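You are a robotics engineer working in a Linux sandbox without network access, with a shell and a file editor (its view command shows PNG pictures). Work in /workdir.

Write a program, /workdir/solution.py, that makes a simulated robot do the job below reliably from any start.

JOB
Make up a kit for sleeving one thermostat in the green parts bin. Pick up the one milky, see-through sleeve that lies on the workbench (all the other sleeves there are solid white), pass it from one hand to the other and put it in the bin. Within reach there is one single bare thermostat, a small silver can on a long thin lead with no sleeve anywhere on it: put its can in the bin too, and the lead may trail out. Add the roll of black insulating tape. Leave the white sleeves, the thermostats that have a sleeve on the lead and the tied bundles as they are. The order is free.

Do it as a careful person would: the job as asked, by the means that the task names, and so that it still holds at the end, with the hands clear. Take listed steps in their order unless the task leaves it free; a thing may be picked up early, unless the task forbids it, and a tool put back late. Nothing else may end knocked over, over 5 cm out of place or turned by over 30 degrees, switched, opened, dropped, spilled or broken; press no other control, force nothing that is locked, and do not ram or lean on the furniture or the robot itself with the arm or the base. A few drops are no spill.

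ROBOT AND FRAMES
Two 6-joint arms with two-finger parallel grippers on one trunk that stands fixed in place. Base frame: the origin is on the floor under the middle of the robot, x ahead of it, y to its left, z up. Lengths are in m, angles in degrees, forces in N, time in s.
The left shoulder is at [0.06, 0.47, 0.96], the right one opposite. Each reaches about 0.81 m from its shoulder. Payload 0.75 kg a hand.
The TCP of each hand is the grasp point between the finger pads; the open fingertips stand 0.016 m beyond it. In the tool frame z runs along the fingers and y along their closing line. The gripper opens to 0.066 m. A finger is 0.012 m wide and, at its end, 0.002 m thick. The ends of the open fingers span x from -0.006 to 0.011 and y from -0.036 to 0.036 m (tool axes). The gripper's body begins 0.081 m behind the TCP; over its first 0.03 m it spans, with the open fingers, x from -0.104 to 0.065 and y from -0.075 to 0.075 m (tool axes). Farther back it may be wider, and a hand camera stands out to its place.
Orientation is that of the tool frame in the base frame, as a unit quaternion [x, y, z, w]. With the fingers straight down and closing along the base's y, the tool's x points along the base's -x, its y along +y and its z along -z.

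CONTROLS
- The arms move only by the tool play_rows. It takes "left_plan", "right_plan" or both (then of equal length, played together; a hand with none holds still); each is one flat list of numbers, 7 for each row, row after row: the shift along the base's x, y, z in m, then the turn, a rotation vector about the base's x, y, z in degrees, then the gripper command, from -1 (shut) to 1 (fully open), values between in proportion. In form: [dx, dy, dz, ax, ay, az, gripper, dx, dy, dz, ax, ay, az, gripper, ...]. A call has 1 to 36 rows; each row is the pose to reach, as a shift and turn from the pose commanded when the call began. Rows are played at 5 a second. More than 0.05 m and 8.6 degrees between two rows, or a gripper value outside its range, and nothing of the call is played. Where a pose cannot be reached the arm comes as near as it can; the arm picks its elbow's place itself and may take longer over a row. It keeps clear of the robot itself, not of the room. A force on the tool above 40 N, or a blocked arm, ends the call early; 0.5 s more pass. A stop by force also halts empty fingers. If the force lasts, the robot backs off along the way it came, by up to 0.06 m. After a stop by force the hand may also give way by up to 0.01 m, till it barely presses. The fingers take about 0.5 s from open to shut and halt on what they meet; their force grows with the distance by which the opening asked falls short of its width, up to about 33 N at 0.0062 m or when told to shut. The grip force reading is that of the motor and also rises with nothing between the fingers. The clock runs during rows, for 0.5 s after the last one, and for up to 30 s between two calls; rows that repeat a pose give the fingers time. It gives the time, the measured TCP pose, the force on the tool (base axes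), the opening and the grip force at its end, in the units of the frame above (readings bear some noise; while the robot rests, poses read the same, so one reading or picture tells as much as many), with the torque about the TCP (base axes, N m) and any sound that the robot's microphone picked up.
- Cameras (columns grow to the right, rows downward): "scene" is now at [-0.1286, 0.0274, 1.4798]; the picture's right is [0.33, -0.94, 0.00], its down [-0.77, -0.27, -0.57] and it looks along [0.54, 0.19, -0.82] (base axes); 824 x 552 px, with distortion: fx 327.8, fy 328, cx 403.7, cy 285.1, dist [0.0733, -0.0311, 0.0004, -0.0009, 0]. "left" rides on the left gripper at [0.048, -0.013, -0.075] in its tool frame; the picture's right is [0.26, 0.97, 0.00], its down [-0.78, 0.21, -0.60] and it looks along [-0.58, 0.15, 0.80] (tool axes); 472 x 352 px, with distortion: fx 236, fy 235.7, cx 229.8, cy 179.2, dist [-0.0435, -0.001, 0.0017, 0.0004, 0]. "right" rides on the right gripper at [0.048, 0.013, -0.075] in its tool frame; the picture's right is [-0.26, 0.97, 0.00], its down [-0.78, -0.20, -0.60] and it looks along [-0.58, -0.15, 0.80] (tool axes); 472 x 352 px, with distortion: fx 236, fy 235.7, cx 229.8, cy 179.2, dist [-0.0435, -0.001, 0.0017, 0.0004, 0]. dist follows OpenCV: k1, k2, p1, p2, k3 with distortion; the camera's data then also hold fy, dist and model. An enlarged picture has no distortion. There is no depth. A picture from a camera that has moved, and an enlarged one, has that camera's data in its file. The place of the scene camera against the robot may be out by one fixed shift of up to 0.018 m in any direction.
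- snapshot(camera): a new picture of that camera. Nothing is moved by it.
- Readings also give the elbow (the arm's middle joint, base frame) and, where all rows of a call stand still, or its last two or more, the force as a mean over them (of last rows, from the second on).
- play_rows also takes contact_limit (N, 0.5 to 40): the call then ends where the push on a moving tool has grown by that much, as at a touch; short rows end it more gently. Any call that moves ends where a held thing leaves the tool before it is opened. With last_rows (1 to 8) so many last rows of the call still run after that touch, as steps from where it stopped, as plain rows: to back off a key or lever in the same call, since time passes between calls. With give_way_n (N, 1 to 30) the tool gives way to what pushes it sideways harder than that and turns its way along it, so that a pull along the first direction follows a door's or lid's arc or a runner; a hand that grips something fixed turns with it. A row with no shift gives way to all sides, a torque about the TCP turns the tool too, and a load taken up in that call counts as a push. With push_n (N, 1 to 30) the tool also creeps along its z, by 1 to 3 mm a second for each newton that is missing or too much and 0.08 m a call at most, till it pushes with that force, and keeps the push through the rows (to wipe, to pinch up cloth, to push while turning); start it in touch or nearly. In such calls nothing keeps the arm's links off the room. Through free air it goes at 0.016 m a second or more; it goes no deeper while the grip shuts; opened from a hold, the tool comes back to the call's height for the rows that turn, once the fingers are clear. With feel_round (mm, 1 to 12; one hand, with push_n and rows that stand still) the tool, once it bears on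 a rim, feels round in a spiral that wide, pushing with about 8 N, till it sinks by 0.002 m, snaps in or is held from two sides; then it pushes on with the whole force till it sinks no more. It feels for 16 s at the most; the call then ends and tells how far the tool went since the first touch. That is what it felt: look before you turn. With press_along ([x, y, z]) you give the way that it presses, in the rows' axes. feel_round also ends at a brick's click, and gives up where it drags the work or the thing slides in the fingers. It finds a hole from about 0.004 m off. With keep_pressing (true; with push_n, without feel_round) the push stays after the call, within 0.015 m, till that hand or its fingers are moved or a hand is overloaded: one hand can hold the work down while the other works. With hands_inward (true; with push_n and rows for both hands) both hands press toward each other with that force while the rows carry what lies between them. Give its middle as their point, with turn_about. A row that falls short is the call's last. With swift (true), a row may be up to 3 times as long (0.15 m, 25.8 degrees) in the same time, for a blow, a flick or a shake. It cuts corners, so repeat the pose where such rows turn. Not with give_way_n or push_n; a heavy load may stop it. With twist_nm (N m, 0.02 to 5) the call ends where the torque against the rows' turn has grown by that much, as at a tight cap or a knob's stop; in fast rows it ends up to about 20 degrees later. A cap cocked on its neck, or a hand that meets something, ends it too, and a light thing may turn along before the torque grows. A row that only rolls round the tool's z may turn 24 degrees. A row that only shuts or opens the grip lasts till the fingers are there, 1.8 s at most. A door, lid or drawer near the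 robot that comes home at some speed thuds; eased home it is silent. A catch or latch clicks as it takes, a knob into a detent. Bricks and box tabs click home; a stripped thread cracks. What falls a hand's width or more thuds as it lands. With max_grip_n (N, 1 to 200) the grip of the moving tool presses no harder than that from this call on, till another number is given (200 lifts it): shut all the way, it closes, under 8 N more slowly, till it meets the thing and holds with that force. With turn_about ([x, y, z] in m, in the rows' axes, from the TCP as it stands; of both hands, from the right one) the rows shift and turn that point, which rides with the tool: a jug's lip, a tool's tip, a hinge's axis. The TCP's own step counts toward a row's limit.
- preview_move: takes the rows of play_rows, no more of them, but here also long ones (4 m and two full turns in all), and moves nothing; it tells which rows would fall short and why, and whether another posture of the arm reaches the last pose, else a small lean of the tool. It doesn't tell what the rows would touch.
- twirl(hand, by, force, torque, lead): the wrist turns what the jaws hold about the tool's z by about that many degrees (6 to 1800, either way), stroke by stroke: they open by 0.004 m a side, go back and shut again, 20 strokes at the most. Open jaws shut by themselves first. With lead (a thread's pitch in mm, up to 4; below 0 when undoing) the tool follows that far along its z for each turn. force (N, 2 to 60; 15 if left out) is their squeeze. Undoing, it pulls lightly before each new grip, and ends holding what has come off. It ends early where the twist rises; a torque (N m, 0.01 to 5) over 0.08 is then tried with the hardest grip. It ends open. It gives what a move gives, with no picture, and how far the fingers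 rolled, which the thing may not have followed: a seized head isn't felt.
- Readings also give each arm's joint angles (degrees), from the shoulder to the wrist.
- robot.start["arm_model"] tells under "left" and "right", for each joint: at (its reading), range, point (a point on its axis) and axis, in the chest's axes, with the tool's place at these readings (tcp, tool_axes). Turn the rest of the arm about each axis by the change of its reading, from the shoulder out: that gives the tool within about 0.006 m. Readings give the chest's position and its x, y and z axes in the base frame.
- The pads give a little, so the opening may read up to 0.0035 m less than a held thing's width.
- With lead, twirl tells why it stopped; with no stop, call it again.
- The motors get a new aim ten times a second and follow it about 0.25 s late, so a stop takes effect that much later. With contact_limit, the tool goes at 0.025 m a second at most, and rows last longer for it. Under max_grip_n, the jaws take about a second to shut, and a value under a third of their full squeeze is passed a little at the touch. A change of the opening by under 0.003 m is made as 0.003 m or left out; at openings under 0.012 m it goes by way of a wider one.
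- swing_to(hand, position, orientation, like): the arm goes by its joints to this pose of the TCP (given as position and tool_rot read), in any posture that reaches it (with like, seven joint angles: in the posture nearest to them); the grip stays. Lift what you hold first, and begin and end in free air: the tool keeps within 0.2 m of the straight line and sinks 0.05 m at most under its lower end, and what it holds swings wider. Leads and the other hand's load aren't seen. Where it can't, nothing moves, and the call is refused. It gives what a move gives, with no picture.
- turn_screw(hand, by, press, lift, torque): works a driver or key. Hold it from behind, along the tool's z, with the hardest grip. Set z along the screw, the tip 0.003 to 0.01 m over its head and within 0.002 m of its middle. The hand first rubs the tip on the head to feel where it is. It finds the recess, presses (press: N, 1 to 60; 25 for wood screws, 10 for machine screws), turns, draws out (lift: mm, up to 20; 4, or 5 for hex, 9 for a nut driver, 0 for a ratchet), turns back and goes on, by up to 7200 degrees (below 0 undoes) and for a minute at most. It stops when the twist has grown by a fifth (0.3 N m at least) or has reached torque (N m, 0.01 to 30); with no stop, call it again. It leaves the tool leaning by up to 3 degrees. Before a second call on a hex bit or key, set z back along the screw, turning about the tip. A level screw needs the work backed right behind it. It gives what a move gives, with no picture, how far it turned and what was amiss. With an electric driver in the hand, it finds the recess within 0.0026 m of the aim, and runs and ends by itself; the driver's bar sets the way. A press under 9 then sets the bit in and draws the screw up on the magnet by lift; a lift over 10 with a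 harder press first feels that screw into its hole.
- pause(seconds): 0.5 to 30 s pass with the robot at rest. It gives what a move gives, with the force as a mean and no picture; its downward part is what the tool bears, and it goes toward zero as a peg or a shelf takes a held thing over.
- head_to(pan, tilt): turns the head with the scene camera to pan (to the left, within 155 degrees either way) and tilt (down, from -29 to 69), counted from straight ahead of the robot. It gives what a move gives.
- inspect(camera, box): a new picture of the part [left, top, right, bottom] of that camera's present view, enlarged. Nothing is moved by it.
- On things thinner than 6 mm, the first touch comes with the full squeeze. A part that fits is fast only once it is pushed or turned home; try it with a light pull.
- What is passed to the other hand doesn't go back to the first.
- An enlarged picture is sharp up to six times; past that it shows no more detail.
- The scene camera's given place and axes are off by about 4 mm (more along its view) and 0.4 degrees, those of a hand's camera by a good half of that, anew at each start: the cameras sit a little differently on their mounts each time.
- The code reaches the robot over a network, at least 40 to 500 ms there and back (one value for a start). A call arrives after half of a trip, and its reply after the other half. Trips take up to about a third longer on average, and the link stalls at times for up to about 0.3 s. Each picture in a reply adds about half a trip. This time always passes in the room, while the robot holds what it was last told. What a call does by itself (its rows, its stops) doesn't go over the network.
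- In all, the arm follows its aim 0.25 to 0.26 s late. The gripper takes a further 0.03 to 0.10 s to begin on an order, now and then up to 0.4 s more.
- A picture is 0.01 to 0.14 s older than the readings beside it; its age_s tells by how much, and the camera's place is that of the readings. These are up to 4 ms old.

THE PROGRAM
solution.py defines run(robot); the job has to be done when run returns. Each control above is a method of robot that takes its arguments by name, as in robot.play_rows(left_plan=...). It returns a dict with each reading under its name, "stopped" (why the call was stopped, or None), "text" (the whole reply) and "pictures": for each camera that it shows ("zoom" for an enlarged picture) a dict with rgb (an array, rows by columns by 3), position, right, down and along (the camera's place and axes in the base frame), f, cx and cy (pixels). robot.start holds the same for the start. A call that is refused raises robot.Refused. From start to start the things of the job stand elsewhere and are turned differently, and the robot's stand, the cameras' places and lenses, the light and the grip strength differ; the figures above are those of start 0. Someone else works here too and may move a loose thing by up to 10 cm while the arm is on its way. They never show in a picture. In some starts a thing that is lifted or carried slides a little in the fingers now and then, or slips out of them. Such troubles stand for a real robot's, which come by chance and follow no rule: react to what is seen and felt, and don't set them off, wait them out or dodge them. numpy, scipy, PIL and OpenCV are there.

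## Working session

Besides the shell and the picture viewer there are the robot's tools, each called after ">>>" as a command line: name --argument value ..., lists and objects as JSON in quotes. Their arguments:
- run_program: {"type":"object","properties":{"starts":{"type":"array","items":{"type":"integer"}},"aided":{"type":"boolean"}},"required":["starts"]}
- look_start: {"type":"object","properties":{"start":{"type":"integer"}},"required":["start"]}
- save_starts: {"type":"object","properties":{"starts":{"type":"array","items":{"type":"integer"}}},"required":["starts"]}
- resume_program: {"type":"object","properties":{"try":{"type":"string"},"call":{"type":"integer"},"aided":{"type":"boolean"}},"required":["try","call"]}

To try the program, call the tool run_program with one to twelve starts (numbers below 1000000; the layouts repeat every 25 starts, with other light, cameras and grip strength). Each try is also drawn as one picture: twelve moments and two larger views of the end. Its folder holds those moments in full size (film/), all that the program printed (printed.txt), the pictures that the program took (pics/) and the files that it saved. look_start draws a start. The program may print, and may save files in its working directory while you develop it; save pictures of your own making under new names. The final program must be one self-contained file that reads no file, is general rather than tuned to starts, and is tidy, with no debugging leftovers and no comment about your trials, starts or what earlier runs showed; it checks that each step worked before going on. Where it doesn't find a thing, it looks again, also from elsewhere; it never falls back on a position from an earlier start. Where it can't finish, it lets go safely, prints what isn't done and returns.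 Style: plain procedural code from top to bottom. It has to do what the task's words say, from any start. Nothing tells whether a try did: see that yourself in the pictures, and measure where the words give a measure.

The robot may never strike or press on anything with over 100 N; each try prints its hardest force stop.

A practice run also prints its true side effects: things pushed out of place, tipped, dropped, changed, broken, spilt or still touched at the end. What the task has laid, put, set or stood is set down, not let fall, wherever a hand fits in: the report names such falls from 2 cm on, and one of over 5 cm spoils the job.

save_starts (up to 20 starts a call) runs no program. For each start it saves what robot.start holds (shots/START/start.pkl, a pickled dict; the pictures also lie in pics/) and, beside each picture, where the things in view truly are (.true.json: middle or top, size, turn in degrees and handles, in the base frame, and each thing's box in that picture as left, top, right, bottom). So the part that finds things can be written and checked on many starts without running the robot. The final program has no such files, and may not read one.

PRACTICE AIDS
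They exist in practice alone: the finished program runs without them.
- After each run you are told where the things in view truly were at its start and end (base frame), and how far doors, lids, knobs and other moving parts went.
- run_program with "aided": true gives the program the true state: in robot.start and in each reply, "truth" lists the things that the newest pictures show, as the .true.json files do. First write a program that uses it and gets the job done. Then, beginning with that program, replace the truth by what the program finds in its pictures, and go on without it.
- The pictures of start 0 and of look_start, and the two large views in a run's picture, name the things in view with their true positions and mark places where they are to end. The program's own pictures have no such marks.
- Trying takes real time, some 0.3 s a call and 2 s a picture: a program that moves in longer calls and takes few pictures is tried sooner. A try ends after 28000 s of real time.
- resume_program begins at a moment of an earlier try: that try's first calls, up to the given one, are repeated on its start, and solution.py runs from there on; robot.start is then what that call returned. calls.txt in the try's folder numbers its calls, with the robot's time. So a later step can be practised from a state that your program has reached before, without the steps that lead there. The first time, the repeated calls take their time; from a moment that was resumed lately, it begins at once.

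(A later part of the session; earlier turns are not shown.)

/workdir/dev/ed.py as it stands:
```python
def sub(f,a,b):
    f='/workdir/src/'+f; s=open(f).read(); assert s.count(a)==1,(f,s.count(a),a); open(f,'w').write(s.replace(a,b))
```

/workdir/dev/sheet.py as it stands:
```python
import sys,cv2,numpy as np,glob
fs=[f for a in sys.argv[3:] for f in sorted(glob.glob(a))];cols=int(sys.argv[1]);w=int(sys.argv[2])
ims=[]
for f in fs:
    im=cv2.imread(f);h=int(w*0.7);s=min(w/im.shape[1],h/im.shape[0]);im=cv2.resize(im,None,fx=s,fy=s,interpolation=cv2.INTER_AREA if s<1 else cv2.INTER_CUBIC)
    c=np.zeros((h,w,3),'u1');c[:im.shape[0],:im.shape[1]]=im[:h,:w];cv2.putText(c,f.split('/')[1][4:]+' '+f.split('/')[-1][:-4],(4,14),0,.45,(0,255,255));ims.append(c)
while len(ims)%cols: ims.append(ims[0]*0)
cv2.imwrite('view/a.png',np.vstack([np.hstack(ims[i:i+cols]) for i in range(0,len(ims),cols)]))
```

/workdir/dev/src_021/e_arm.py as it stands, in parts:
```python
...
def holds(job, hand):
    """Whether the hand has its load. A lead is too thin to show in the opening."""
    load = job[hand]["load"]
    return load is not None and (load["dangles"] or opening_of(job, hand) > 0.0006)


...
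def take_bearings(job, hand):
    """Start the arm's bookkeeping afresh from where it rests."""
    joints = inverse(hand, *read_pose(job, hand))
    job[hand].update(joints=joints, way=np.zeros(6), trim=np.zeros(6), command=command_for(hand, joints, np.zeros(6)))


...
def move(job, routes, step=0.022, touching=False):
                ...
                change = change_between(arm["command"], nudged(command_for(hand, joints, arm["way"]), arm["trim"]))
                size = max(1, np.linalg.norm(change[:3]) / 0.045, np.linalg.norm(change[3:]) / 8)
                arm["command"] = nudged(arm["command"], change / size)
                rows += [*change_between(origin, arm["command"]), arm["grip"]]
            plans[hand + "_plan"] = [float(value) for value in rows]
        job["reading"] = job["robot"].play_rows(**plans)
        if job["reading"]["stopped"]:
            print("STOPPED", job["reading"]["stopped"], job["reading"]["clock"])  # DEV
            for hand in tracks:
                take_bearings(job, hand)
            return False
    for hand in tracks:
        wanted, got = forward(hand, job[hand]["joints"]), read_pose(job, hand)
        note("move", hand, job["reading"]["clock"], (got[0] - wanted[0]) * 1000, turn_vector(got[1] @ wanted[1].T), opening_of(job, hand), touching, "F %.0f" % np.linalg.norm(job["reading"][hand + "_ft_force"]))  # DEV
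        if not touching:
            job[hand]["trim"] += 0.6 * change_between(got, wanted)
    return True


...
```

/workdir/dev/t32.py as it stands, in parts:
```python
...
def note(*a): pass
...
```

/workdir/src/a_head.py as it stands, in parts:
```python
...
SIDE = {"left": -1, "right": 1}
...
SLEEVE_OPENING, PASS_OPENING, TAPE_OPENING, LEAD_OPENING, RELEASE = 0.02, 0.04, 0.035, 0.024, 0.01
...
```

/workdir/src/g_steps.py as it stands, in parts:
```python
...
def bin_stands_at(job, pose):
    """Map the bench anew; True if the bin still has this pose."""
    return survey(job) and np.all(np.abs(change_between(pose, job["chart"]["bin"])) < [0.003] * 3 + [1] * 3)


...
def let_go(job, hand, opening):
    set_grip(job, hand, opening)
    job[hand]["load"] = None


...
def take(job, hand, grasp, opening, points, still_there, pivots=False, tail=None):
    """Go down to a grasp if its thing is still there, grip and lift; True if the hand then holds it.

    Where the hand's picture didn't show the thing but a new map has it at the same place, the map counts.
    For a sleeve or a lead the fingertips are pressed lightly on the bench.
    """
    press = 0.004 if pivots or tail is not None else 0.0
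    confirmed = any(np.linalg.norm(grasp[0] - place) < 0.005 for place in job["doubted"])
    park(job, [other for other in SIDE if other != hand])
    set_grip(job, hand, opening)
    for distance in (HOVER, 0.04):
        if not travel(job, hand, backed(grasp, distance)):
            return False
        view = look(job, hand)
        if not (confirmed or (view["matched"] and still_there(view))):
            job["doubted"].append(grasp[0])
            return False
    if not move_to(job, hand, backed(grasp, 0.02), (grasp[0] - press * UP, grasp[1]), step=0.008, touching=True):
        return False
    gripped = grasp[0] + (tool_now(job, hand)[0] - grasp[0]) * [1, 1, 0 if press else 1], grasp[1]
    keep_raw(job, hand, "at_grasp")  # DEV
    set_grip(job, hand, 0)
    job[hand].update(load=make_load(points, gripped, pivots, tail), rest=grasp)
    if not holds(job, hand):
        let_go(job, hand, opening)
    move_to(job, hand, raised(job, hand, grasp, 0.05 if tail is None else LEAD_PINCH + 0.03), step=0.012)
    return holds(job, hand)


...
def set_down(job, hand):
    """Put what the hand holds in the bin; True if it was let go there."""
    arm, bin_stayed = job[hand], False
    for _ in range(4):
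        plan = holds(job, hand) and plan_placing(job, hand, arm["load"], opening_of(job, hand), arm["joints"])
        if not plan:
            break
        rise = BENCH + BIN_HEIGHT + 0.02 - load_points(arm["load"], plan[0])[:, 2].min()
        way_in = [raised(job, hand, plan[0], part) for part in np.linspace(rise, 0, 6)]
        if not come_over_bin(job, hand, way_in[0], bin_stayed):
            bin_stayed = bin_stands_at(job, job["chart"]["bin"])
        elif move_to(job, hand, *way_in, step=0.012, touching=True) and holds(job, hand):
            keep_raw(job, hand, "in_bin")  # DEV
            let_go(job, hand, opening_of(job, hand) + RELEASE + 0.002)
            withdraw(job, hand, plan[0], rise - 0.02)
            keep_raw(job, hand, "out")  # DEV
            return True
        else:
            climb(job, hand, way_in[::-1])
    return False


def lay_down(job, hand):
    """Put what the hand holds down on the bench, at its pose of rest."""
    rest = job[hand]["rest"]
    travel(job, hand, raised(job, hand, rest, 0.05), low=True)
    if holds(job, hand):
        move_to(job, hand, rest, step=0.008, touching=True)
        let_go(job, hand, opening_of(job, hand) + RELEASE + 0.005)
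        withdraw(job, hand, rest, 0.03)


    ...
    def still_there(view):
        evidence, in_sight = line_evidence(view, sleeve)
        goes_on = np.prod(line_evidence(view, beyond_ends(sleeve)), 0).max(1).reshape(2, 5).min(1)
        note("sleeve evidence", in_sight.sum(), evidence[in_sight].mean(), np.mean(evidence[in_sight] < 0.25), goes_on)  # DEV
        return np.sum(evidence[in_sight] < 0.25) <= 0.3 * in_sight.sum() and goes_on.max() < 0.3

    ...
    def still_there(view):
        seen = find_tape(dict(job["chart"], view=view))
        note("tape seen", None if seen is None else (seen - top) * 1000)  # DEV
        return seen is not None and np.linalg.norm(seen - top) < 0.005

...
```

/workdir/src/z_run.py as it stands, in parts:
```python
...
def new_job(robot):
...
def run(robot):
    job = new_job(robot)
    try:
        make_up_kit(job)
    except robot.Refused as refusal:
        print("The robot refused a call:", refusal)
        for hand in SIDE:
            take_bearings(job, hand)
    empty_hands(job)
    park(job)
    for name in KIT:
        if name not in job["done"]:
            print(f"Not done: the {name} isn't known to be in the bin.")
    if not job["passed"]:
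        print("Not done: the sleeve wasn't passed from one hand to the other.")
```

```bash
cd /workdir && for s in 41 32; do echo == $s; awk '/^===== tape 0/{p=1} /^===== bare/{p=0} p' runs/024_start$s/notes.txt | grep -v "^travel\|^grasp\|^placing" | sed 's/  */ /g' | cut -c1-150 | head -34; done; grep -h "^grip right.* 0 0" runs/024_*/notes.txt | tr '\n' ';'; python3 dev/sheet.py 4 440 $(for s in 32 35 41 30; do ls runs/024_start$s/look*_floor.jpg | sed -n '1p;$p'; done) runs/024_start3{2,5,0,7}/look*_pass.jpg
```

```text
== 41
===== tape 0 153.3
grip right 180.5 0.035 0.0347 0 None
move right 192.1 [-0.3 -1.3 -1. ] [-0.658 -0.543 0.025] 0.0347 False F 6
look right True [ 4.7 -0.2 -1.1] [-0.208 0.089 -0.451] [1.4 0.6 1.8] 122/202 141/141
 -> look21 [0.415 0.041 0.876]
tape seen [ 1. -1. 0.]
move right 194.2 [0.4 0.2 1. ] [-0.244 -0.067 -0.167] 0.0347 False F 24
look right True [ 2. 0.2 -1.3] [-0.369 0.123 0.074] [1.2 0.8 2. ] 105/153 31/31
 -> look22 [0.424 0.057 0.842]
tape seen [ 0.9 -2.4 0. ]
move right 197.1 [-0.9 1.2 0.2] [ 0.145 0.293 -0.202] 0.0347 True F 29
grip right 199 0 0.0143 32.5 None
move right 208.9 [-1.9 0.1 -4.4] [0.115 0.344 0. ] 0 False F 8
chart -> 24 [ 0.585 -0.08 0.78 ] 0.2996 9.568e-05
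===== tape 1 208.9
grip right 235.1 0.035 0.035 0.1 None
move right 245.9 [ 0.216 -0.799 -0.511] [-0.085 -0.593 -0.092] 0.035 False F 7
look right True [-1.5 1.1 -0.3] [-0.044 0.318 0.926] [1.6 1.9 2.7] 249/400 0/0
 -> look25 [0.404 0.039 0.875]
tape seen [ 3.3 -1.6 0. ]
move right 248.1 [-0.211 -0.153 0.357] [ 0.131 -0.174 0.194] 0.035 False F 26
look right True [ 0.574 0.043 -0.923] [-0.081 0.043 0.273] [1.7 2.3 2.8] 138/231 0/0
 -> look26 [0.422 0.042 0.839]
tape seen [ 3. -1.5 0. ]
move right 251 [0.862 0.653 0.453] [ 0.191 -0.043 -0.001] 0.035 True F 28
grip right 252.5 0 0.0144 32.9 None
move right 254.7 [ 0.5 -1.8 -7.6] [-0.763 0.343 -0.203] 0.0142 False F 23
move right 267.2 [0.444 0.928 0.379] [-0.358 0.313 0.097] 0.0142 False F 25
look right True [ 1.2 0. -0.8] [ 0.245 -0.145 -0.746] [2.8 1.9 2.7] 51/143 111/111
 -> look28 [ 0.448 -0.081 0.979]
move right 269.4 [-0.3 0.9 3.2] [ 0.136 -0.129 -0.127] 0.0142 False F 29
look right True [-2.1 0.8 0.1] [ 0.082 -0.388 -0.261] [0.8 1.6 2.2] 69/185 213/213
 -> look29 [ 0.504 -0.08 0.968]
move right 274.2 [ 1. -1.2 2. ] [ 0.184 -0.127 -0.194] 0.0142 True F 29
== 32
===== tape 0 162.3
move right 182.9 [1.1 0.7 0.8] [-0.802 -0.229 0. ] 0.0657 False F 11
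grip left 184.2 0.035 0.0345 0 None
move left 190.9 [0.7 2.3 0.9] [ 0.076 -0.245 -0.299] 0.0345 False F 7
look left True [-0.201 0.403 -0.257] [ 0.085 0.06 -0.094] [1.6 3. 2.6] 59/116 46/46
 -> look21 [0.452 0.184 0.882]
tape seen [-0.2 1.7 0. ]
move left 193.1 [0.681 0.563 0.366] [ 0.159 -0.008 -0.026] 0.0345 False F 7
look left False [-0.35 0.242 0.033] [0.054 0.027 0.053] [1.8 3.3 3.1] 43/131 0/0
 -> look22 [0.452 0.182 0.841]
move left 200.3 [-3.2 0.5 -2.5] [0.229 0.573 0.115] 0.0345 False F 8
chart -> 23 [0.592 0.018 0.78 ] -0.5016 -0.0006203
===== tape 1 200.3
grip left 216.1 0.035 0.0345 0 None
move left 222.8 [ 1.3 -1.1 -0.7] [-0.092 -0.235 0.016] 0.0345 False F 7
look left True [ 0.264 0.871 -0.464] [0.133 0.113 0.171] [2. 3.5 3.2] 60/131 40/40
 -> look24 [0.453 0.181 0.88 ]
move left 225 [ 1.8 -0.5 0.2] [ 0.02 -0.106 0.145] 0.0345 False F 6
look left False [-0.44 0.207 0.097] [0.061 0.011 0.063] [2.1 3.7 3.6] 42/161 0/0
 -> look25 [0.454 0.181 0.841]
move left 227.9 [-0.788 -0.242 0.287] [ 0.005 -0.096 -0.142] 0.0345 True F 6
grip left 229.6 0 0.0132 23.6 None
move left 232.1 [-0.4 -0.5 1.2] [ 0.029 -0.114 -0.256] 0.0132 False F 9
move left 242 [-0.439 0.291 0.313] [0.374 0.462 0.162] 0.0132 False F 21
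look left True [ 1.6 -1.8 0.2] [-0.079 -0.36 0.102] [3.4 2.2 3.7] 22/218 41/41
 -> look27 [0.441 0.009 0.976]
move left 244.4 [ 2.1 1.3 -1.6] [-0.004 0.215 0.356] 0.0132 False F 29
look left True [ 0.096 0.088 -0.503] [ 0.225 0.229 -0.184] [1.6 3. 4. ] 20/292 84/84
 -> look28 [0.502 0.011 0.958]
move left 249.3 [-1.4 -1.6 1.2] [-0.069 -0.097 -0.27 ] 0.0132 True F 17
grip left 251.1 0.0252 0.0252 0 None
move left 255.6 [-0.234 -0.481 -0.5 ] [-0.038 -0.081 0.111] 0.0252 False F 29
move left 262 [-1.9 -0.6 1.9] [-0.344 -0. -0.229] 0.0252 False F 8
chart -> 31 [0.592 0.018 0.78 ] -0.4998 -0.0006203
grip right 107.1 0 0.0015 32.7 None;grip right 111.8 0 0.0034 32.7 None;grip right 106.2 0 0.0036 23.5 None;grip right 109.5 0 0.0042 26.3 None;grip right 107 0 0.0013 21 None;grip right 112 0 0.0038 21.4 None;grip right 108.2 0 0.0036 33.3 None;grip right 101.7 0 0.0016 33.1 None;grip right 100.5 0 0.0036 25.6 None;grip right 101.6 0 0.0034 33.5 None;grip right 199 0 0.0143 32.5 None;grip right 252.5 0 0.0144 32.9 None;
```

View /workdir/view/a.png

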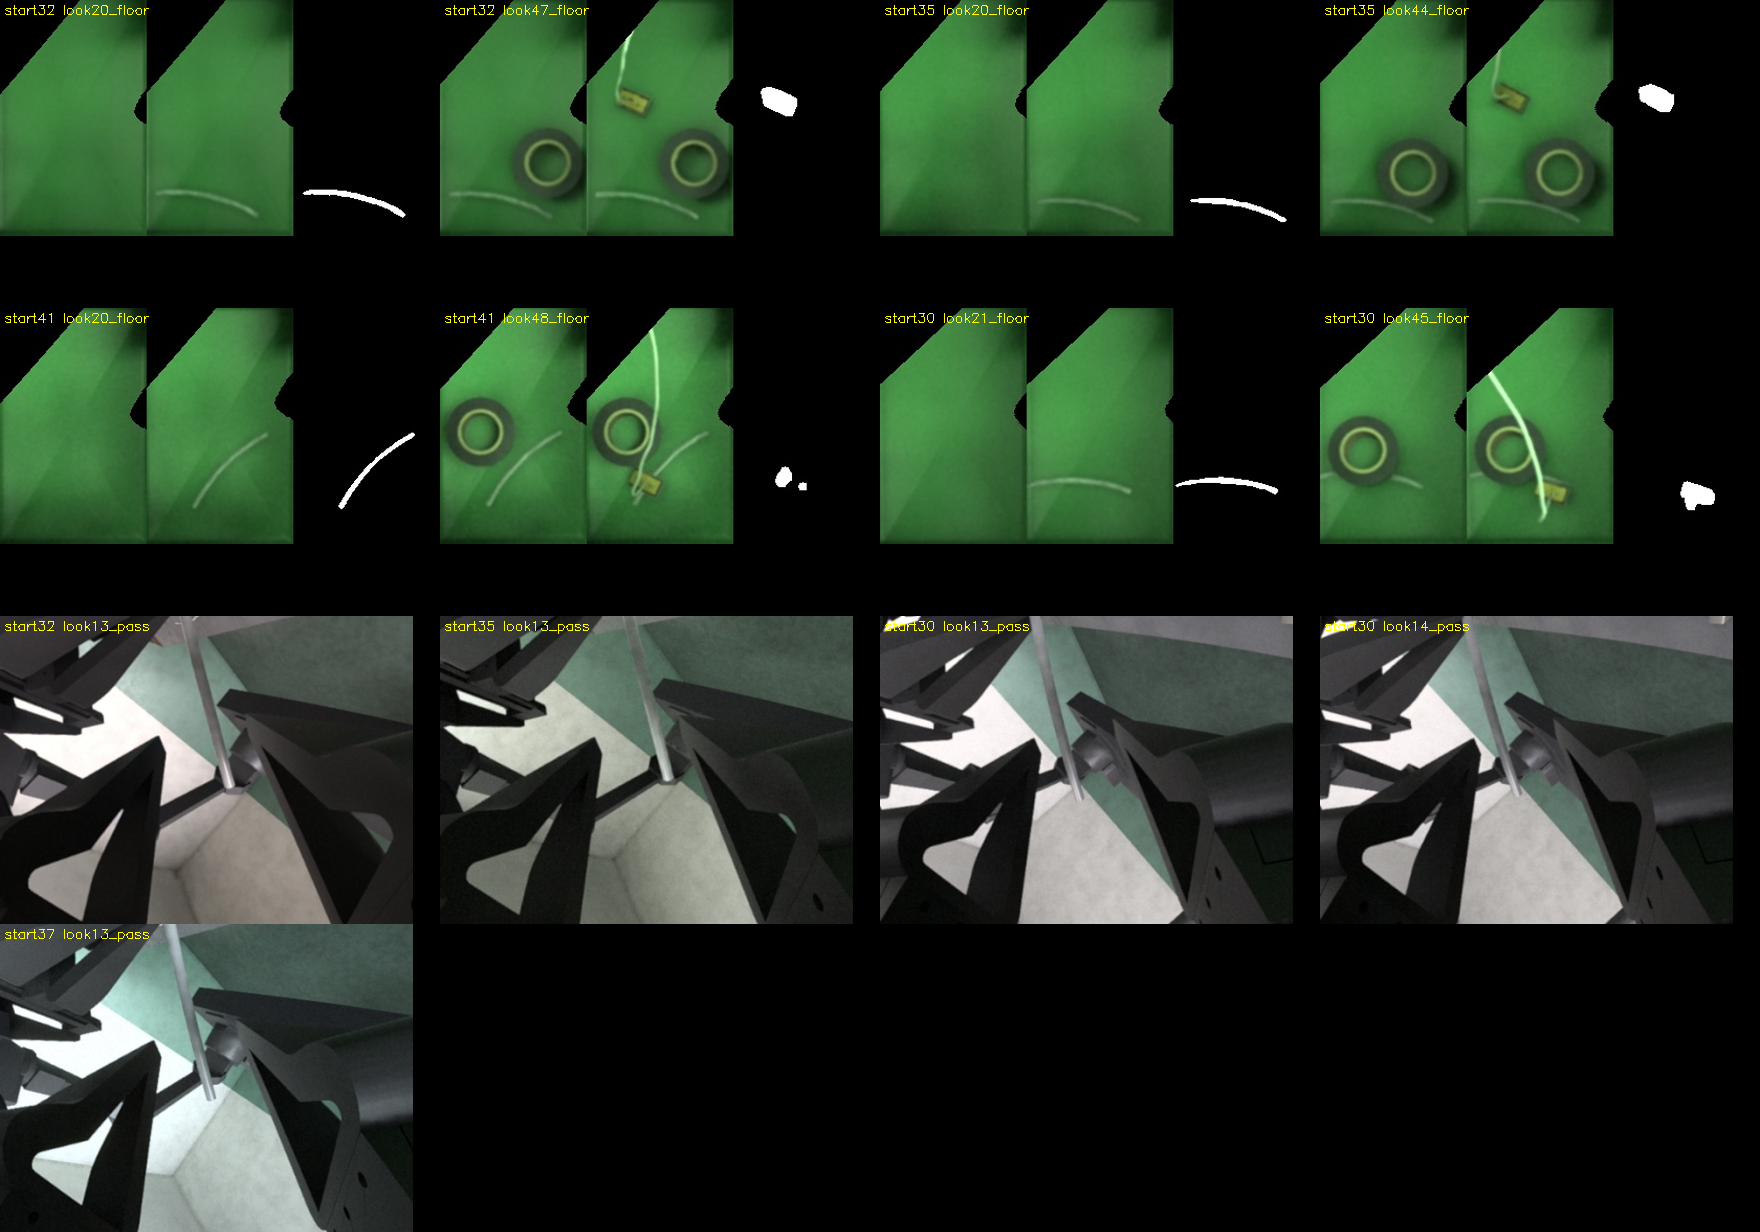

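```bash
cd /workdir && python3 - <<'EOF'
exec(open('dev/ed.py').read())
sub('g_steps.py','''        if not (confirmed or (view["matched"] and still_there(view))):
''','''        if not confirmed and (view["bin_amiss"] or not still_there(view)):
''')
EOF
cat > dev/m_slip.py <<'EOF'


class Slipper:
    """Practice only: lets the carried thing go once for each kind of load, at a random row."""
    def __init__(self, robot):
        self.robot, self.job, self.count, self.dropped = robot, None, {}, set()
        self.rng = np.random.default_rng(int(abs(robot.start["left_position"][0] * 1e5 + robot.start["right_position"][1] * 1e7)))
        self.when = {"sleeve": self.rng.choice([0, 1, 1, 2]), "rigid": self.rng.choice([0, 1, 1]), "lead": self.rng.choice([0, 1, 1])}
    def __getattr__(self, name):
        return getattr(self.robot, name)
    def play_rows(self, **plans):
        for hand in SIDE:
            load, plan = self.job[hand]["load"], plans.get(hand + "_plan")
            if load is None or plan is None or len(plan) < 7 * 7: continue
            kind = "sleeve" if load["pivots"] else "lead" if load["dangles"] else "rigid"
            n = self.count[kind] = self.count.get(kind, -1) + 1
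            if n == self.when[kind] and kind in KINDS:
                rows = int(self.rng.integers(3, len(plan) // 7))
                part = plan[:7 * rows]
                part += (part[-7:-1] + [-0.2]) * 3 + (part[-7:-1] + [-1.0]) * 3
                r = self.robot.play_rows(**{hand + "_plan": part[:252]})
                print("SLIP", kind, hand, np.round(r[hand + "_position"], 2), end=" ")
                note("SLIP", kind, hand, np.array(r[hand + "_position"]))
                return dict(r, stopped="the held thing left the tool")
        return self.robot.play_rows(**plans)


KINDS = ("sleeve", "rigid", "lead")
plain_new_job = None
EOF
python3 - <<'EOF'
s=open('/workdir/src/z_run.py').read().replace("    job = new_job(robot)\n","    robot = Slipper(robot)\n    job = robot.job = new_job(robot)\n")
open('/workdir/dev/m_slip_main.py','w').write(open('/workdir/dev/m_slip.py').read()+s)
EOF
python3 build.py dev/m_slip_main.py; grep -n "left the tool\|\"stopped\"" src/*.py
```

```text
1686 lines
src/e_arm.py:80:        if job["reading"]["stopped"]:
src/e_arm.py:81:            print("STOPPED", job["reading"]["stopped"], job["reading"]["clock"])  # DEV
src/e_arm.py:101:    note("grip", hand, job["reading"]["clock"], opening, opening_of(job, hand), job["reading"][hand + "_grip_force"], job["reading"]["stopped"])  # DEV
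```

```bash
cd /workdir && python3 - <<'EOF'
exec(open('dev/ed.py').read())
sub('e_arm.py','''            for hand in tracks:
                take_bearings(job, hand)
            return False
''','''            for hand in tracks:
                take_bearings(job, hand)
                if f"({hand} hand): the held thing left" in job["reading"]["stopped"]:
                    job[hand]["load"] = None
            return False
''')
sub('g_steps.py','''            bin_stayed = bin_stands_at(job, job["chart"]["bin"])
''','''            bin_stayed = holds(job, hand) and bin_stands_at(job, job["chart"]["bin"])
''')
sub('z_run.py','''            lay_down(job, hand)
        job[hand]["load"] = None
''','''            lay_down(job, hand)
        if job[hand]["grip"] == -1:
            let_go(job, hand, LEAD_OPENING)
''')
s=open('/workdir/dev/m_slip.py').read().replace('stopped="the held thing left the tool"','stopped=f"({hand} hand): the held thing left the tool"')
open('/workdir/dev/m_slip.py','w').write(s)
EOF
cat > dev/mkslip.sh <<'EOF'
python3 - <<'E2'
s=open('/workdir/src/z_run.py').read().replace("    job = new_job(robot)\n","    robot = Slipper(robot)\n    job = robot.job = new_job(robot)\n")
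open('/workdir/dev/m_slip_main.py','w').write(open('/workdir/dev/m_slip.py').read()+s)
E2
sed -i 's/^            print("STOPPED".*/            print("STOP", job["reading"]["stopped"][8:62], end=" ")  # DEV/' src/e_arm.py
python3 build.py dev/m_slip_main.py
EOF
bash dev/mkslip.sh; grep -n '\["load"\]' src/*.py | cut -c1-170
```

```text
1689 lines
src/e_arm.py:16:    load = job[hand]["load"]
src/e_arm.py:85:                    job[hand]["load"] = None
src/f_plan.py:136:            points = np.vstack([points, load_points(arm["load"], pose)])
src/g_steps.py:31:    trailing = [hand for hand in SIDE if holds(job, hand) and job[hand]["load"]["dangles"]]
src/g_steps.py:108:    job[hand]["load"] = None
src/g_steps.py:169:        plan = holds(job, hand) and plan_placing(job, hand, arm["load"], opening_of(job, hand), arm["joints"])
src/g_steps.py:172:        rise = BENCH + BIN_HEIGHT + 0.02 - load_points(arm["load"], plan[0])[:, 2].min()
src/g_steps.py:219:    poses = plan_pass(job, job["left"]["load"]["points"])
src/g_steps.py:223:    sleeve = load_points(job["left"]["load"], tool_now(job, "left"))
```

>>> run_program --starts '[39,40,44,45,46,47,48,49]'

```text
start 39: the program ran to its end; ended at 613 s after 266 calls; force stops 0; side effects: none; picture: runs/025_start39/film.png
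truly, at the start (base frame, m): milky sleeve middle [0.524, 0.09, 0.782], turned -90.0 degrees; green parts bin middle [0.58, -0.07, 0.842], turned -90.0 degrees; thermostat middle [0.617, 0.114, 0.789], turned -104.0 degrees; insulating tape middle [0.467, 0.084, 0.789], turned -108.0 degrees; half-sleeved thermostat middle [0.402, 0.021, 0.789], turned 4.0 degrees; sleeved thermostat middle [0.438, 0.177, 0.789], turned -102.0 degrees; lead wire middle [0.39, 0.253, 0.782]; half-fitted sleeve middle [0.382, 0.263, 0.782], turned 84.0 degrees; sleeved thermostat middle [0.472, 0.193, 0.789], turned -82.0 degrees; sleeved thermostat middle [0.463, 0.236, 0.789], turned -76.0 degrees; fitted sleeve middle [0.491, 0.175, 0.785], turned 5.0 degrees; sleeved thermostat middle [0.489, 0.222, 0.789], turned -130.0 degrees; sleeved thermostat middle [0.451, 0.28, 0.789], turned -90.0 degrees; fitted sleeve middle [0.526, 0.203, 0.785], turned 12.0 degrees; fitted sleeve middle [0.537, 0.198, 0.788], turned -20.0 degrees; fitted sleeve middle [0.517, 0.24, 0.785], turned 0.0 degrees
truly, at the end (base frame, m): milky sleeve middle [0.552, -0.058, 0.786], turned 112.0 degrees; green parts bin middle [0.582, -0.072, 0.842], turned -90.0 degrees; thermostat middle [0.435, 0.144, 0.79], turned -146.0 degrees; insulating tape middle [0.592, -0.053, 0.793], turned -142.0 degrees; wide sleeve bundle middle [0.428, -0.378, 0.809], turned -90.0 degrees; half-fitted sleeve middle [0.382, 0.263, 0.782], turned 84.0 degrees; lead wire middle [0.39, 0.253, 0.782]; sleeved thermostat middle [0.451, 0.28, 0.789], turned -90.0 degrees; sleeve middle [0.52, 0.433, 0.782], turned -44.0 degrees; sleeve middle [0.524, 0.412, 0.782], turned 132.0 degrees; sleeve middle [0.518, 0.339, 0.782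], turned -157.0 degrees; sleeve middle [0.547, 0.432, 0.784], turned -40.0 degrees; sleeve middle [0.547, 0.468, 0.782], turned 168.0 degrees; sleeved thermostat middle [0.463, 0.236, 0.789], turned -76.0 degrees; sleeve middle [0.556, 0.432, 0.782], turned -45.0 degrees; fitted sleeve middle [0.504, 0.272, 0.785], turned -13.0 degrees
SLIP sleeve right [ 0.42 -0.01  0.99] STOP and): the held thing left the tool eeve 2 195 | SLIP rigid right [0.43 0.09 0.86] STOP and): the held thing left the tool tape 2 338 | SLIP lead left [0.5  0.1  1.01] STOP nd): the held thing left the tool Not done: the bare thermostat isn't known to be in the bin.

start 40: the program ran to its end; ended at 688 s after 340 calls; force stops 0; side effects: milky sleeve was dropped, not set down; milky sleeve was let fall 16 cm into its place; picture: runs/025_start40/film.png
truly, at the start (base frame, m): milky sleeve middle [0.524, 0.14, 0.782], turned -90.0 degrees; green parts bin middle [0.58, -0.02, 0.842], turned -90.0 degrees; thermostat middle [0.617, 0.164, 0.789], turned -104.0 degrees; insulating tape middle [0.447, 0.123, 0.789], turned 95.0 degrees; sleeved thermostat middle [0.438, 0.227, 0.789], turned -102.0 degrees; lead wire middle [0.39, 0.303, 0.782]; half-fitted sleeve middle [0.382, 0.313, 0.782], turned 84.0 degrees; half-sleeved thermostat middle [0.402, 0.071, 0.789], turned 4.0 degrees; sleeved thermostat middle [0.472, 0.243, 0.789], turned -82.0 degrees; sleeved thermostat middle [0.463, 0.286, 0.789], turned -76.0 degrees; fitted sleeve middle [0.491, 0.225, 0.785], turned 5.0 degrees; sleeved thermostat middle [0.451, 0.33, 0.789], turned -90.0 degrees; sleeved thermostat middle [0.489, 0.272, 0.789], turned -130.0 degrees; fitted sleeve middle [0.526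, 0.253, 0.785], turned 12.0 degrees; fitted sleeve middle [0.517, 0.29, 0.785], turned 0.0 degrees; fitted sleeve middle [0.537, 0.248, 0.788], turned -19.0 degrees
truly, at the end (base frame, m): milky sleeve middle [0.477, 0.06, 0.786], turned 0.0 degrees; green parts bin middle [0.58, -0.02, 0.843], turned -90.0 degrees; thermostat middle [0.477, 0.156, 0.789], turned -158.0 degrees; insulating tape middle [0.528, -0.039, 0.793], turned 44.0 degrees; wide sleeve bundle middle [0.429, -0.328, 0.809], turned -90.0 degrees; half-fitted sleeve middle [0.382, 0.313, 0.782], turned 84.0 degrees; lead wire middle [0.39, 0.303, 0.782]; sleeved thermostat middle [0.451, 0.33, 0.789], turned -90.0 degrees; sleeved thermostat middle [0.463, 0.286, 0.789], turned -76.0 degrees; sleeve middle [0.52, 0.483, 0.782], turned -44.0 degrees; sleeve middle [0.523, 0.462, 0.782], turned 132.0 degrees; sleeve middle [0.518, 0.389, 0.782], turned -157.0 degrees; fitted sleeve middle [0.504, 0.322, 0.785], turned -13.0 degrees; sleeved thermostat middle [0.438, 0.227, 0.789], turned -102.0 degrees; sleeve middle [0.547, 0.482, 0.784], turned -40.0 degrees; sleeved thermostat middle [0.489, 0.272, 0.789], turned -130.0 degrees
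SLIP sleeve right [0.42 0.05 1.03] STOP and): the held thing left the tool SLIP rigid left [0.45 0.13 0.85] STOP nd): the held thing left the tool tape 2 340 | SLIP lead left [0.53 0.13 1.  ] STOP nd): the held thing left the tool Not done: the milky sleeve isn't known to be in the bin.
Not done: the bare thermostat isn't known to be in the bin.

start 44: the program ran to its end; ended at 595 s after 230 calls; force stops 0; side effects: none; picture: runs/025_start44/film.png
truly, at the start (base frame, m): milky sleeve middle [0.524, 0.14, 0.782], turned -90.0 degrees; green parts bin middle [0.58, -0.02, 0.842], turned -90.0 degrees; thermostat middle [0.617, 0.164, 0.789], turned -104.0 degrees; insulating tape middle [0.457, 0.128, 0.789], turned 172.0 degrees; sleeved thermostat middle [0.438, 0.227, 0.789], turned -102.0 degrees; half-sleeved thermostat middle [0.402, 0.071, 0.789], turned 4.0 degrees; lead wire middle [0.39, 0.303, 0.782]; half-fitted sleeve middle [0.382, 0.313, 0.782], turned 84.0 degrees; sleeved thermostat middle [0.472, 0.243, 0.789], turned -82.0 degrees; sleeved thermostat middle [0.463, 0.286, 0.789], turned -76.0 degrees; fitted sleeve middle [0.491, 0.225, 0.785], turned 5.0 degrees; sleeved thermostat middle [0.489, 0.272, 0.789], turned -130.0 degrees; sleeved thermostat middle [0.451, 0.33, 0.789], turned -90.0 degrees; fitted sleeve middle [0.526, 0.253, 0.785], turned 12.0 degrees; fitted sleeve middle [0.537, 0.248, 0.788], turned -19.0 degrees; fitted sleeve middle [0.517, 0.29, 0.785], turned 0.0 degrees
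truly, at the end (base frame, m): milky sleeve middle [0.556, -0.035, 0.786], turned 122.0 degrees; green parts bin middle [0.614, -0.043, 0.842], turned -84.0 degrees; thermostat middle [0.435, -0.043, 0.784], turned -90.0 degrees; insulating tape middle [0.613, -0.021, 0.793], turned -69.0 degrees; wide sleeve bundle middle [0.429, -0.328, 0.809], turned -90.0 degrees; half-fitted sleeve middle [0.383, 0.31, 0.782], turned 84.0 degrees; lead wire middle [0.387, 0.297, 0.782]; sleeved thermostat middle [0.451, 0.33, 0.789], turned -90.0 degrees; sleeved thermostat middle [0.463, 0.286, 0.789], turned -76.0 degrees; sleeve middle [0.52, 0.483, 0.782], turned -44.0 degrees; sleeve middle [0.523, 0.462, 0.782], turned 132.0 degrees; sleeve middle [0.518, 0.389, 0.782], turned -157.0 degrees; fitted sleeve middle [0.504, 0.322, 0.785], turned -13.0 degrees; sleeve middle [0.547, 0.482, 0.784], turned -40.0 degrees; sleeved thermostat middle [0.438, 0.227, 0.789], turned -102.0 degrees; sleeved thermostat middle [0.489, 0.272, 0.789], turned -130.0 degrees
SLIP sleeve left [0.49 0.13 0.92] STOP nd): the held thing left the tool SLIP rigid left [0.45 0.04 0.97] STOP nd): the held thing left the tool tape 2 356 | SLIP lead left [0.47 0.03 1.04] STOP nd): the held thing left the tool stat 2 452 | eeve 1 588 |

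start 45: the program ran to its end; ended at 522 s after 205 calls; force stops 2, the hardest at 40 N; side effects: none; picture: runs/025_start45/film.png
truly, at the start (base frame, m): milky sleeve middle [0.524, 0.09, 0.782], turned -90.0 degrees; green parts bin middle [0.58, -0.07, 0.842], turned -90.0 degrees; thermostat middle [0.617, 0.114, 0.789], turned -104.0 degrees; insulating tape middle [0.44, 0.102, 0.789], turned 86.0 degrees; lead wire middle [0.39, 0.253, 0.782]; half-fitted sleeve middle [0.382, 0.263, 0.782], turned 84.0 degrees; sleeved thermostat middle [0.438, 0.177, 0.789], turned -102.0 degrees; half-sleeved thermostat middle [0.402, 0.021, 0.789], turned 4.0 degrees; sleeved thermostat middle [0.463, 0.236, 0.789], turned -76.0 degrees; sleeved thermostat middle [0.472, 0.193, 0.789], turned -82.0 degrees; sleeved thermostat middle [0.451, 0.28, 0.789], turned -90.0 degrees; sleeved thermostat middle [0.489, 0.222, 0.789], turned -130.0 degrees; fitted sleeve middle [0.491, 0.175, 0.785], turned 5.0 degrees; fitted sleeve middle [0.517, 0.24, 0.785], turned 0.0 degrees; fitted sleeve middle [0.504, 0.272, 0.785], turned -13.0 degrees; fitted sleeve middle [0.526, 0.203, 0.785], turned 12.0 degrees
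truly, at the end (base frame, m): milky sleeve middle [0.563, -0.061, 0.786], turned 113.0 degrees; green parts bin middle [0.581, -0.071, 0.842], turned -90.0 degrees; thermostat middle [0.528, -0.068, 0.788], turned -109.0 degrees; insulating tape middle [0.601, -0.054, 0.793], turned 79.0 degrees; wide sleeve bundle middle [0.428, -0.378, 0.809], turned -90.0 degrees; half-fitted sleeve middle [0.382, 0.263, 0.782], turned 84.0 degrees; lead wire middle [0.39, 0.253, 0.782]; sleeved thermostat middle [0.451, 0.28, 0.789], turned -90.0 degrees; sleeve middle [0.52, 0.433, 0.782], turned -44.0 degrees; sleeve middle [0.524, 0.412, 0.782], turned 132.0 degrees; sleeve middle [0.547, 0.432, 0.784], turned -40.0 degrees; sleeve middle [0.518, 0.339, 0.782], turned -157.0 degrees; sleeve middle [0.547, 0.468, 0.782], turned 168.0 degrees; sleeved thermostat middle [0.463, 0.236, 0.789], turned -76.0 degrees; sleeve middle [0.556, 0.432, 0.782], turned -45.0 degrees; sleeve middle [0.568, 0.428, 0.788], turned 2.0 degrees
SLIP sleeve left [0.53 0.13 0.85] STOP nd): the held thing left the tool eeve 2 187 | STOP in row 3 (right hand): the force on the tool passed it SLIP rigid right [0.41 0.1  0.82] STOP and): the held thing left the tool tape 3 374 | SLIP lead left [0.52 0.09 0.83] STOP nd): the held thing left the tool stat 3 512 |

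start 46: the program ran to its end; ended at 1196 s after 451 calls; force stops 7, the hardest at 40 N; side effects: none; picture: runs/025_start46/film.png
truly, at the start (base frame, m): milky sleeve middle [0.524, 0.14, 0.782], turned -90.0 degrees; green parts bin middle [0.58, -0.02, 0.842], turned -90.0 degrees; thermostat middle [0.617, 0.164, 0.789], turned -104.0 degrees; insulating tape middle [0.463, 0.146, 0.789], turned -18.0 degrees; half-sleeved thermostat middle [0.402, 0.071, 0.789], turned 4.0 degrees; lead wire middle [0.39, 0.303, 0.782]; half-fitted sleeve middle [0.382, 0.313, 0.782], turned 84.0 degrees; sleeved thermostat middle [0.438, 0.227, 0.789], turned -102.0 degrees; sleeved thermostat middle [0.472, 0.243, 0.789], turned -82.0 degrees; sleeved thermostat middle [0.463, 0.286, 0.789], turned -76.0 degrees; sleeved thermostat middle [0.451, 0.33, 0.789], turned -90.0 degrees; wide sleeve bundle middle [0.428, -0.328, 0.809], turned -90.0 degrees; sleeved thermostat middle [0.489, 0.272, 0.789], turned -130.0 degrees; fitted sleeve middle [0.491, 0.225, 0.785], turned 5.0 degrees; fitted sleeve middle [0.517, 0.29, 0.785], turned 0.0 degrees; fitted sleeve middle [0.504, 0.322, 0.785], turned -13.0 degrees
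truly, at the end (base frame, m): milky sleeve middle [0.539, -0.007, 0.786], turned 120.0 degrees; green parts bin middle [0.58, -0.02, 0.842], turned -90.0 degrees; thermostat middle [0.48, 0.153, 0.786], turned -130.0 degrees; insulating tape middle [0.535, -0.04, 0.796], turned -37.0 degrees; wide sleeve bundle middle [0.428, -0.328, 0.809], turned -90.0 degrees; half-fitted sleeve middle [0.382, 0.313, 0.782], turned 84.0 degrees; lead wire middle [0.39, 0.303, 0.782]; sleeved thermostat middle [0.451, 0.33, 0.789], turned -90.0 degrees; sleeve middle [0.52, 0.483, 0.782], turned -44.0 degrees; sleeved thermostat middle [0.463, 0.286, 0.789], turned -76.0 degrees; sleeve middle [0.524, 0.462, 0.782], turned 132.0 degrees; sleeve middle [0.518, 0.389, 0.782], turned -157.0 degrees; fitted sleeve middle [0.504, 0.322, 0.785], turned -13.0 degrees; sleeve middle [0.547, 0.482, 0.784], turned -40.0 degrees; sleeved thermostat middle [0.438, 0.227, 0.789], turned -102.0 degrees; sleeve middle [0.547, 0.518, 0.782], turned 168.0 degrees
SLIP sleeve left [0.53 0.18 0.85] STOP nd): the held thing left the tool STOP in row 3 (right hand): the force on the tool passed it eeve 2 219 | SLIP rigid left [0.48 0.15 0.96] STOP nd): the held thing left the tool tape 2 363 | SLIP lead left [0.53 0.15 0.99] STOP nd): the held thing left the tool STOP in row 4 (left hand): the force on the tool passed its STOP in row 3 (left hand): the force on the tool passed its STOP in row 4 (left hand): the force on the tool passed its STOP in row 4 (left hand): the force on the tool passed its STOP in row 3 (left hand): the force on the tool passed its STOP in row 4 (left hand): the force on the tool passed its Not done: the bare thermostat isn't known to be in the bin.

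start 47: the program ran to its end; ended at 522 s after 202 calls; force stops 0; side effects: none; picture: runs/025_start47/film.png
truly, at the start (base frame, m): milky sleeve middle [0.524, 0.14, 0.782], turned -90.0 degrees; green parts bin middle [0.58, -0.02, 0.842], turned -90.0 degrees; thermostat middle [0.617, 0.164, 0.789], turned -104.0 degrees; insulating tape middle [0.46, 0.142, 0.789], turned 15.0 degrees; sleeved thermostat middle [0.438, 0.227, 0.789], turned -102.0 degrees; half-sleeved thermostat middle [0.402, 0.071, 0.789], turned 4.0 degrees; lead wire middle [0.39, 0.303, 0.782]; half-fitted sleeve middle [0.382, 0.313, 0.782], turned 84.0 degrees; sleeved thermostat middle [0.472, 0.243, 0.789], turned -82.0 degrees; sleeved thermostat middle [0.463, 0.286, 0.789], turned -76.0 degrees; fitted sleeve middle [0.491, 0.225, 0.785], turned 5.0 degrees; sleeved thermostat middle [0.489, 0.272, 0.789], turned -130.0 degrees; sleeved thermostat middle [0.451, 0.33, 0.789], turned -90.0 degrees; fitted sleeve middle [0.526, 0.253, 0.785], turned 12.0 degrees; fitted sleeve middle [0.537, 0.248, 0.788], turned -20.0 degrees; fitted sleeve middle [0.517, 0.29, 0.785], turned 0.0 degrees
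truly, at the end (base frame, m): milky sleeve middle [0.548, -0.028, 0.786], turned -78.0 degrees; green parts bin middle [0.58, -0.02, 0.842], turned -90.0 degrees; insulating tape middle [0.557, -0.043, 0.798], turned -107.0 degrees; wide sleeve bundle middle [0.428, -0.328, 0.809], turned -90.0 degrees; half-fitted sleeve middle [0.382, 0.313, 0.782], turned 84.0 degrees; lead wire middle [0.389, 0.303, 0.782]; sleeved thermostat middle [0.451, 0.33, 0.789], turned -90.0 degrees; sleeved thermostat middle [0.463, 0.286, 0.789], turned -76.0 degrees; sleeve middle [0.52, 0.483, 0.782], turned -44.0 degrees; sleeve middle [0.524, 0.462, 0.782], turned 132.0 degrees; sleeve middle [0.518, 0.389, 0.782], turned -157.0 degrees; fitted sleeve middle [0.504, 0.322, 0.785], turned -13.0 degrees; sleeved thermostat middle [0.438, 0.227, 0.789], turned -102.0 degrees; sleeve middle [0.547, 0.482, 0.784], turned -40.0 degrees; sleeved thermostat middle [0.489, 0.272, 0.789], turned -130.0 degrees; sleeve middle [0.547, 0.518, 0.782], turned 168.0 degrees
SLIP sleeve left [0.51 0.16 0.92] STOP nd): the held thing left the tool eeve 2 204 | SLIP rigid left [0.47 0.1  0.95] STOP nd): the held thing left the tool tape 2 355 | SLIP lead left [0.53 0.14 0.94] STOP nd): the held thing left the tool stat 4 515 |

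start 48: the program ran to its end; ended at 441 s after 246 calls; force stops 0; side effects: milky sleeve was dropped, not set down; milky sleeve was let fall 14 cm into its place; picture: runs/025_start48/film.png
truly, at the start (base frame, m): milky sleeve middle [0.524, 0.14, 0.782], turned -90.0 degrees; green parts bin middle [0.58, -0.02, 0.842], turned -90.0 degrees; thermostat middle [0.617, 0.164, 0.789], turned -104.0 degrees; insulating tape middle [0.459, 0.151, 0.789], turned 8.0 degrees; lead wire middle [0.39, 0.303, 0.782]; half-fitted sleeve middle [0.382, 0.313, 0.782], turned 84.0 degrees; sleeved thermostat middle [0.438, 0.227, 0.789], turned -102.0 degrees; sleeved thermostat middle [0.451, 0.33, 0.789], turned -90.0 degrees; sleeved thermostat middle [0.463, 0.286, 0.789], turned -76.0 degrees; sleeved thermostat middle [0.472, 0.243, 0.789], turned -82.0 degrees; sleeved thermostat middle [0.489, 0.272, 0.789], turned -130.0 degrees; fitted sleeve middle [0.491, 0.225, 0.785], turned 5.0 degrees; fitted sleeve middle [0.504, 0.322, 0.785], turned -13.0 degrees; fitted sleeve middle [0.517, 0.29, 0.785], turned 0.0 degrees; fitted sleeve middle [0.526, 0.253, 0.785], turned 12.0 degrees; half-sleeved thermostat middle [0.402, 0.071, 0.789], turned 4.0 degrees
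truly, at the end (base frame, m): milky sleeve middle [0.468, 0.057, 0.782], turned -132.0 degrees; green parts bin middle [0.58, -0.02, 0.842], turned -90.0 degrees; thermostat middle [0.427, 0.033, 0.785], turned -114.0 degrees; insulating tape middle [0.6, -0.037, 0.793], turned -130.0 degrees; wide sleeve bundle middle [0.429, -0.328, 0.809], turned -90.0 degrees; half-fitted sleeve middle [0.382, 0.313, 0.782], turned 84.0 degrees; lead wire middle [0.39, 0.303, 0.782]; sleeved thermostat middle [0.451, 0.33, 0.789], turned -90.0 degrees; sleeved thermostat middle [0.463, 0.286, 0.789], turned -76.0 degrees; sleeve middle [0.52, 0.483, 0.782], turned -44.0 degrees; sleeve middle [0.523, 0.462, 0.782], turned 132.0 degrees; sleeve middle [0.518, 0.389, 0.782], turned -157.0 degrees; fitted sleeve middle [0.504, 0.322, 0.785], turned -13.0 degrees; sleeved thermostat middle [0.438, 0.227, 0.789], turned -102.0 degrees; sleeve middle [0.547, 0.482, 0.784], turned -40.0 degrees; sleeved thermostat middle [0.489, 0.272, 0.789], turned -130.0 degrees
SLIP sleeve left [0.48 0.12 0.92] STOP nd): the held thing left the tool SLIP rigid left [ 0.46 -0.03  0.99] STOP nd): the held thing left the tool tape 1 162 | SLIP lead left [0.46 0.03 1.04] STOP nd): the held thing left the tool Not done: the milky sleeve isn't known to be in the bin.
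Not done: the bare thermostat isn't known to be in the bin.
Not done: the sleeve wasn't passed from one hand to the other.

start 49: the program ran to its end; ended at 979 s after 431 calls; force stops 0; side effects: milky sleeve was dropped, not set down; milky sleeve was let fall 19 cm into its place; picture: runs/025_start49/film.png
truly, at the start (base frame, m): milky sleeve middle [0.524, 0.14, 0.782], turned -90.0 degrees; green parts bin middle [0.58, -0.02, 0.842], turned -90.0 degrees; thermostat middle [0.617, 0.164, 0.789], turned -104.0 degrees; insulating tape middle [0.469, 0.134, 0.789], turned -99.0 degrees; half-sleeved thermostat middle [0.402, 0.071, 0.789], turned 4.0 degrees; sleeved thermostat middle [0.438, 0.227, 0.789], turned -102.0 degrees; lead wire middle [0.39, 0.303, 0.782]; half-fitted sleeve middle [0.382, 0.313, 0.782], turned 84.0 degrees; sleeved thermostat middle [0.472, 0.243, 0.789], turned -82.0 degrees; sleeved thermostat middle [0.463, 0.286, 0.789], turned -76.0 degrees; fitted sleeve middle [0.491, 0.225, 0.785], turned 5.0 degrees; sleeved thermostat middle [0.489, 0.272, 0.789], turned -130.0 degrees; sleeved thermostat middle [0.451, 0.33, 0.789], turned -90.0 degrees; fitted sleeve middle [0.526, 0.253, 0.785], turned 12.0 degrees; fitted sleeve middle [0.537, 0.248, 0.788], turned -20.0 degrees; fitted sleeve middle [0.517, 0.29, 0.785], turned 0.0 degrees
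truly, at the end (base frame, m): milky sleeve middle [0.447, 0.0, 0.786], turned 86.0 degrees; green parts bin middle [0.58, -0.02, 0.843], turned -90.0 degrees; thermostat middle [0.407, 0.151, 0.789], turned -130.0 degrees; insulating tape middle [0.52, -0.013, 0.793], turned -69.0 degrees; wide sleeve bundle middle [0.428, -0.328, 0.809], turned -90.0 degrees; half-fitted sleeve middle [0.382, 0.313, 0.782], turned 84.0 degrees; lead wire middle [0.389, 0.303, 0.782]; sleeved thermostat middle [0.451, 0.33, 0.789], turned -90.0 degrees; sleeved thermostat middle [0.463, 0.286, 0.789], turned -76.0 degrees; sleeve middle [0.52, 0.483, 0.782], turned -44.0 degrees; sleeve middle [0.524, 0.462, 0.782], turned 132.0 degrees; sleeve middle [0.518, 0.389, 0.782], turned -157.0 degrees; fitted sleeve middle [0.504, 0.322, 0.785], turned -13.0 degrees; sleeved thermostat middle [0.438, 0.227, 0.789], turned -102.0 degrees; sleeve middle [0.547, 0.482, 0.784], turned -40.0 degrees; sleeved thermostat middle [0.489, 0.272, 0.789], turned -130.0 degrees
SLIP sleeve right [ 0.44 -0.02  0.99] STOP and): the held thing left the tool SLIP rigid left [0.48 0.15 0.86] STOP nd): the held thing left the tool tape 2 394 | SLIP lead left [0.49 0.08 1.01] STOP nd): the held thing left the tool Not done: the milky sleeve isn't known to be in the bin.
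Not done: the bare thermostat isn't known to be in the bin.
```

```bash
cd /workdir && cat > dev/after_slip.py <<'EOF'
import sys,re
kind=sys.argv[1]
for run in sys.argv[2:]:
    L=open(run+'/notes.txt').read().splitlines()
    i=[k for k,l in enumerate(L) if l.startswith('SLIP '+kind)]
    if i:
        n=[l for l in L[i[0]:] if l.startswith('chart ->')][0].split()[2]
        print('%s/look%s_chart.jpg'%(run,n))
EOF
python3 dev/sheet.py 4 470 $(python3 dev/after_slip.py lead runs/025_*) $(python3 dev/after_slip.py sleeve runs/025_start{40,44,48,49})
```

```text
(no output)
```

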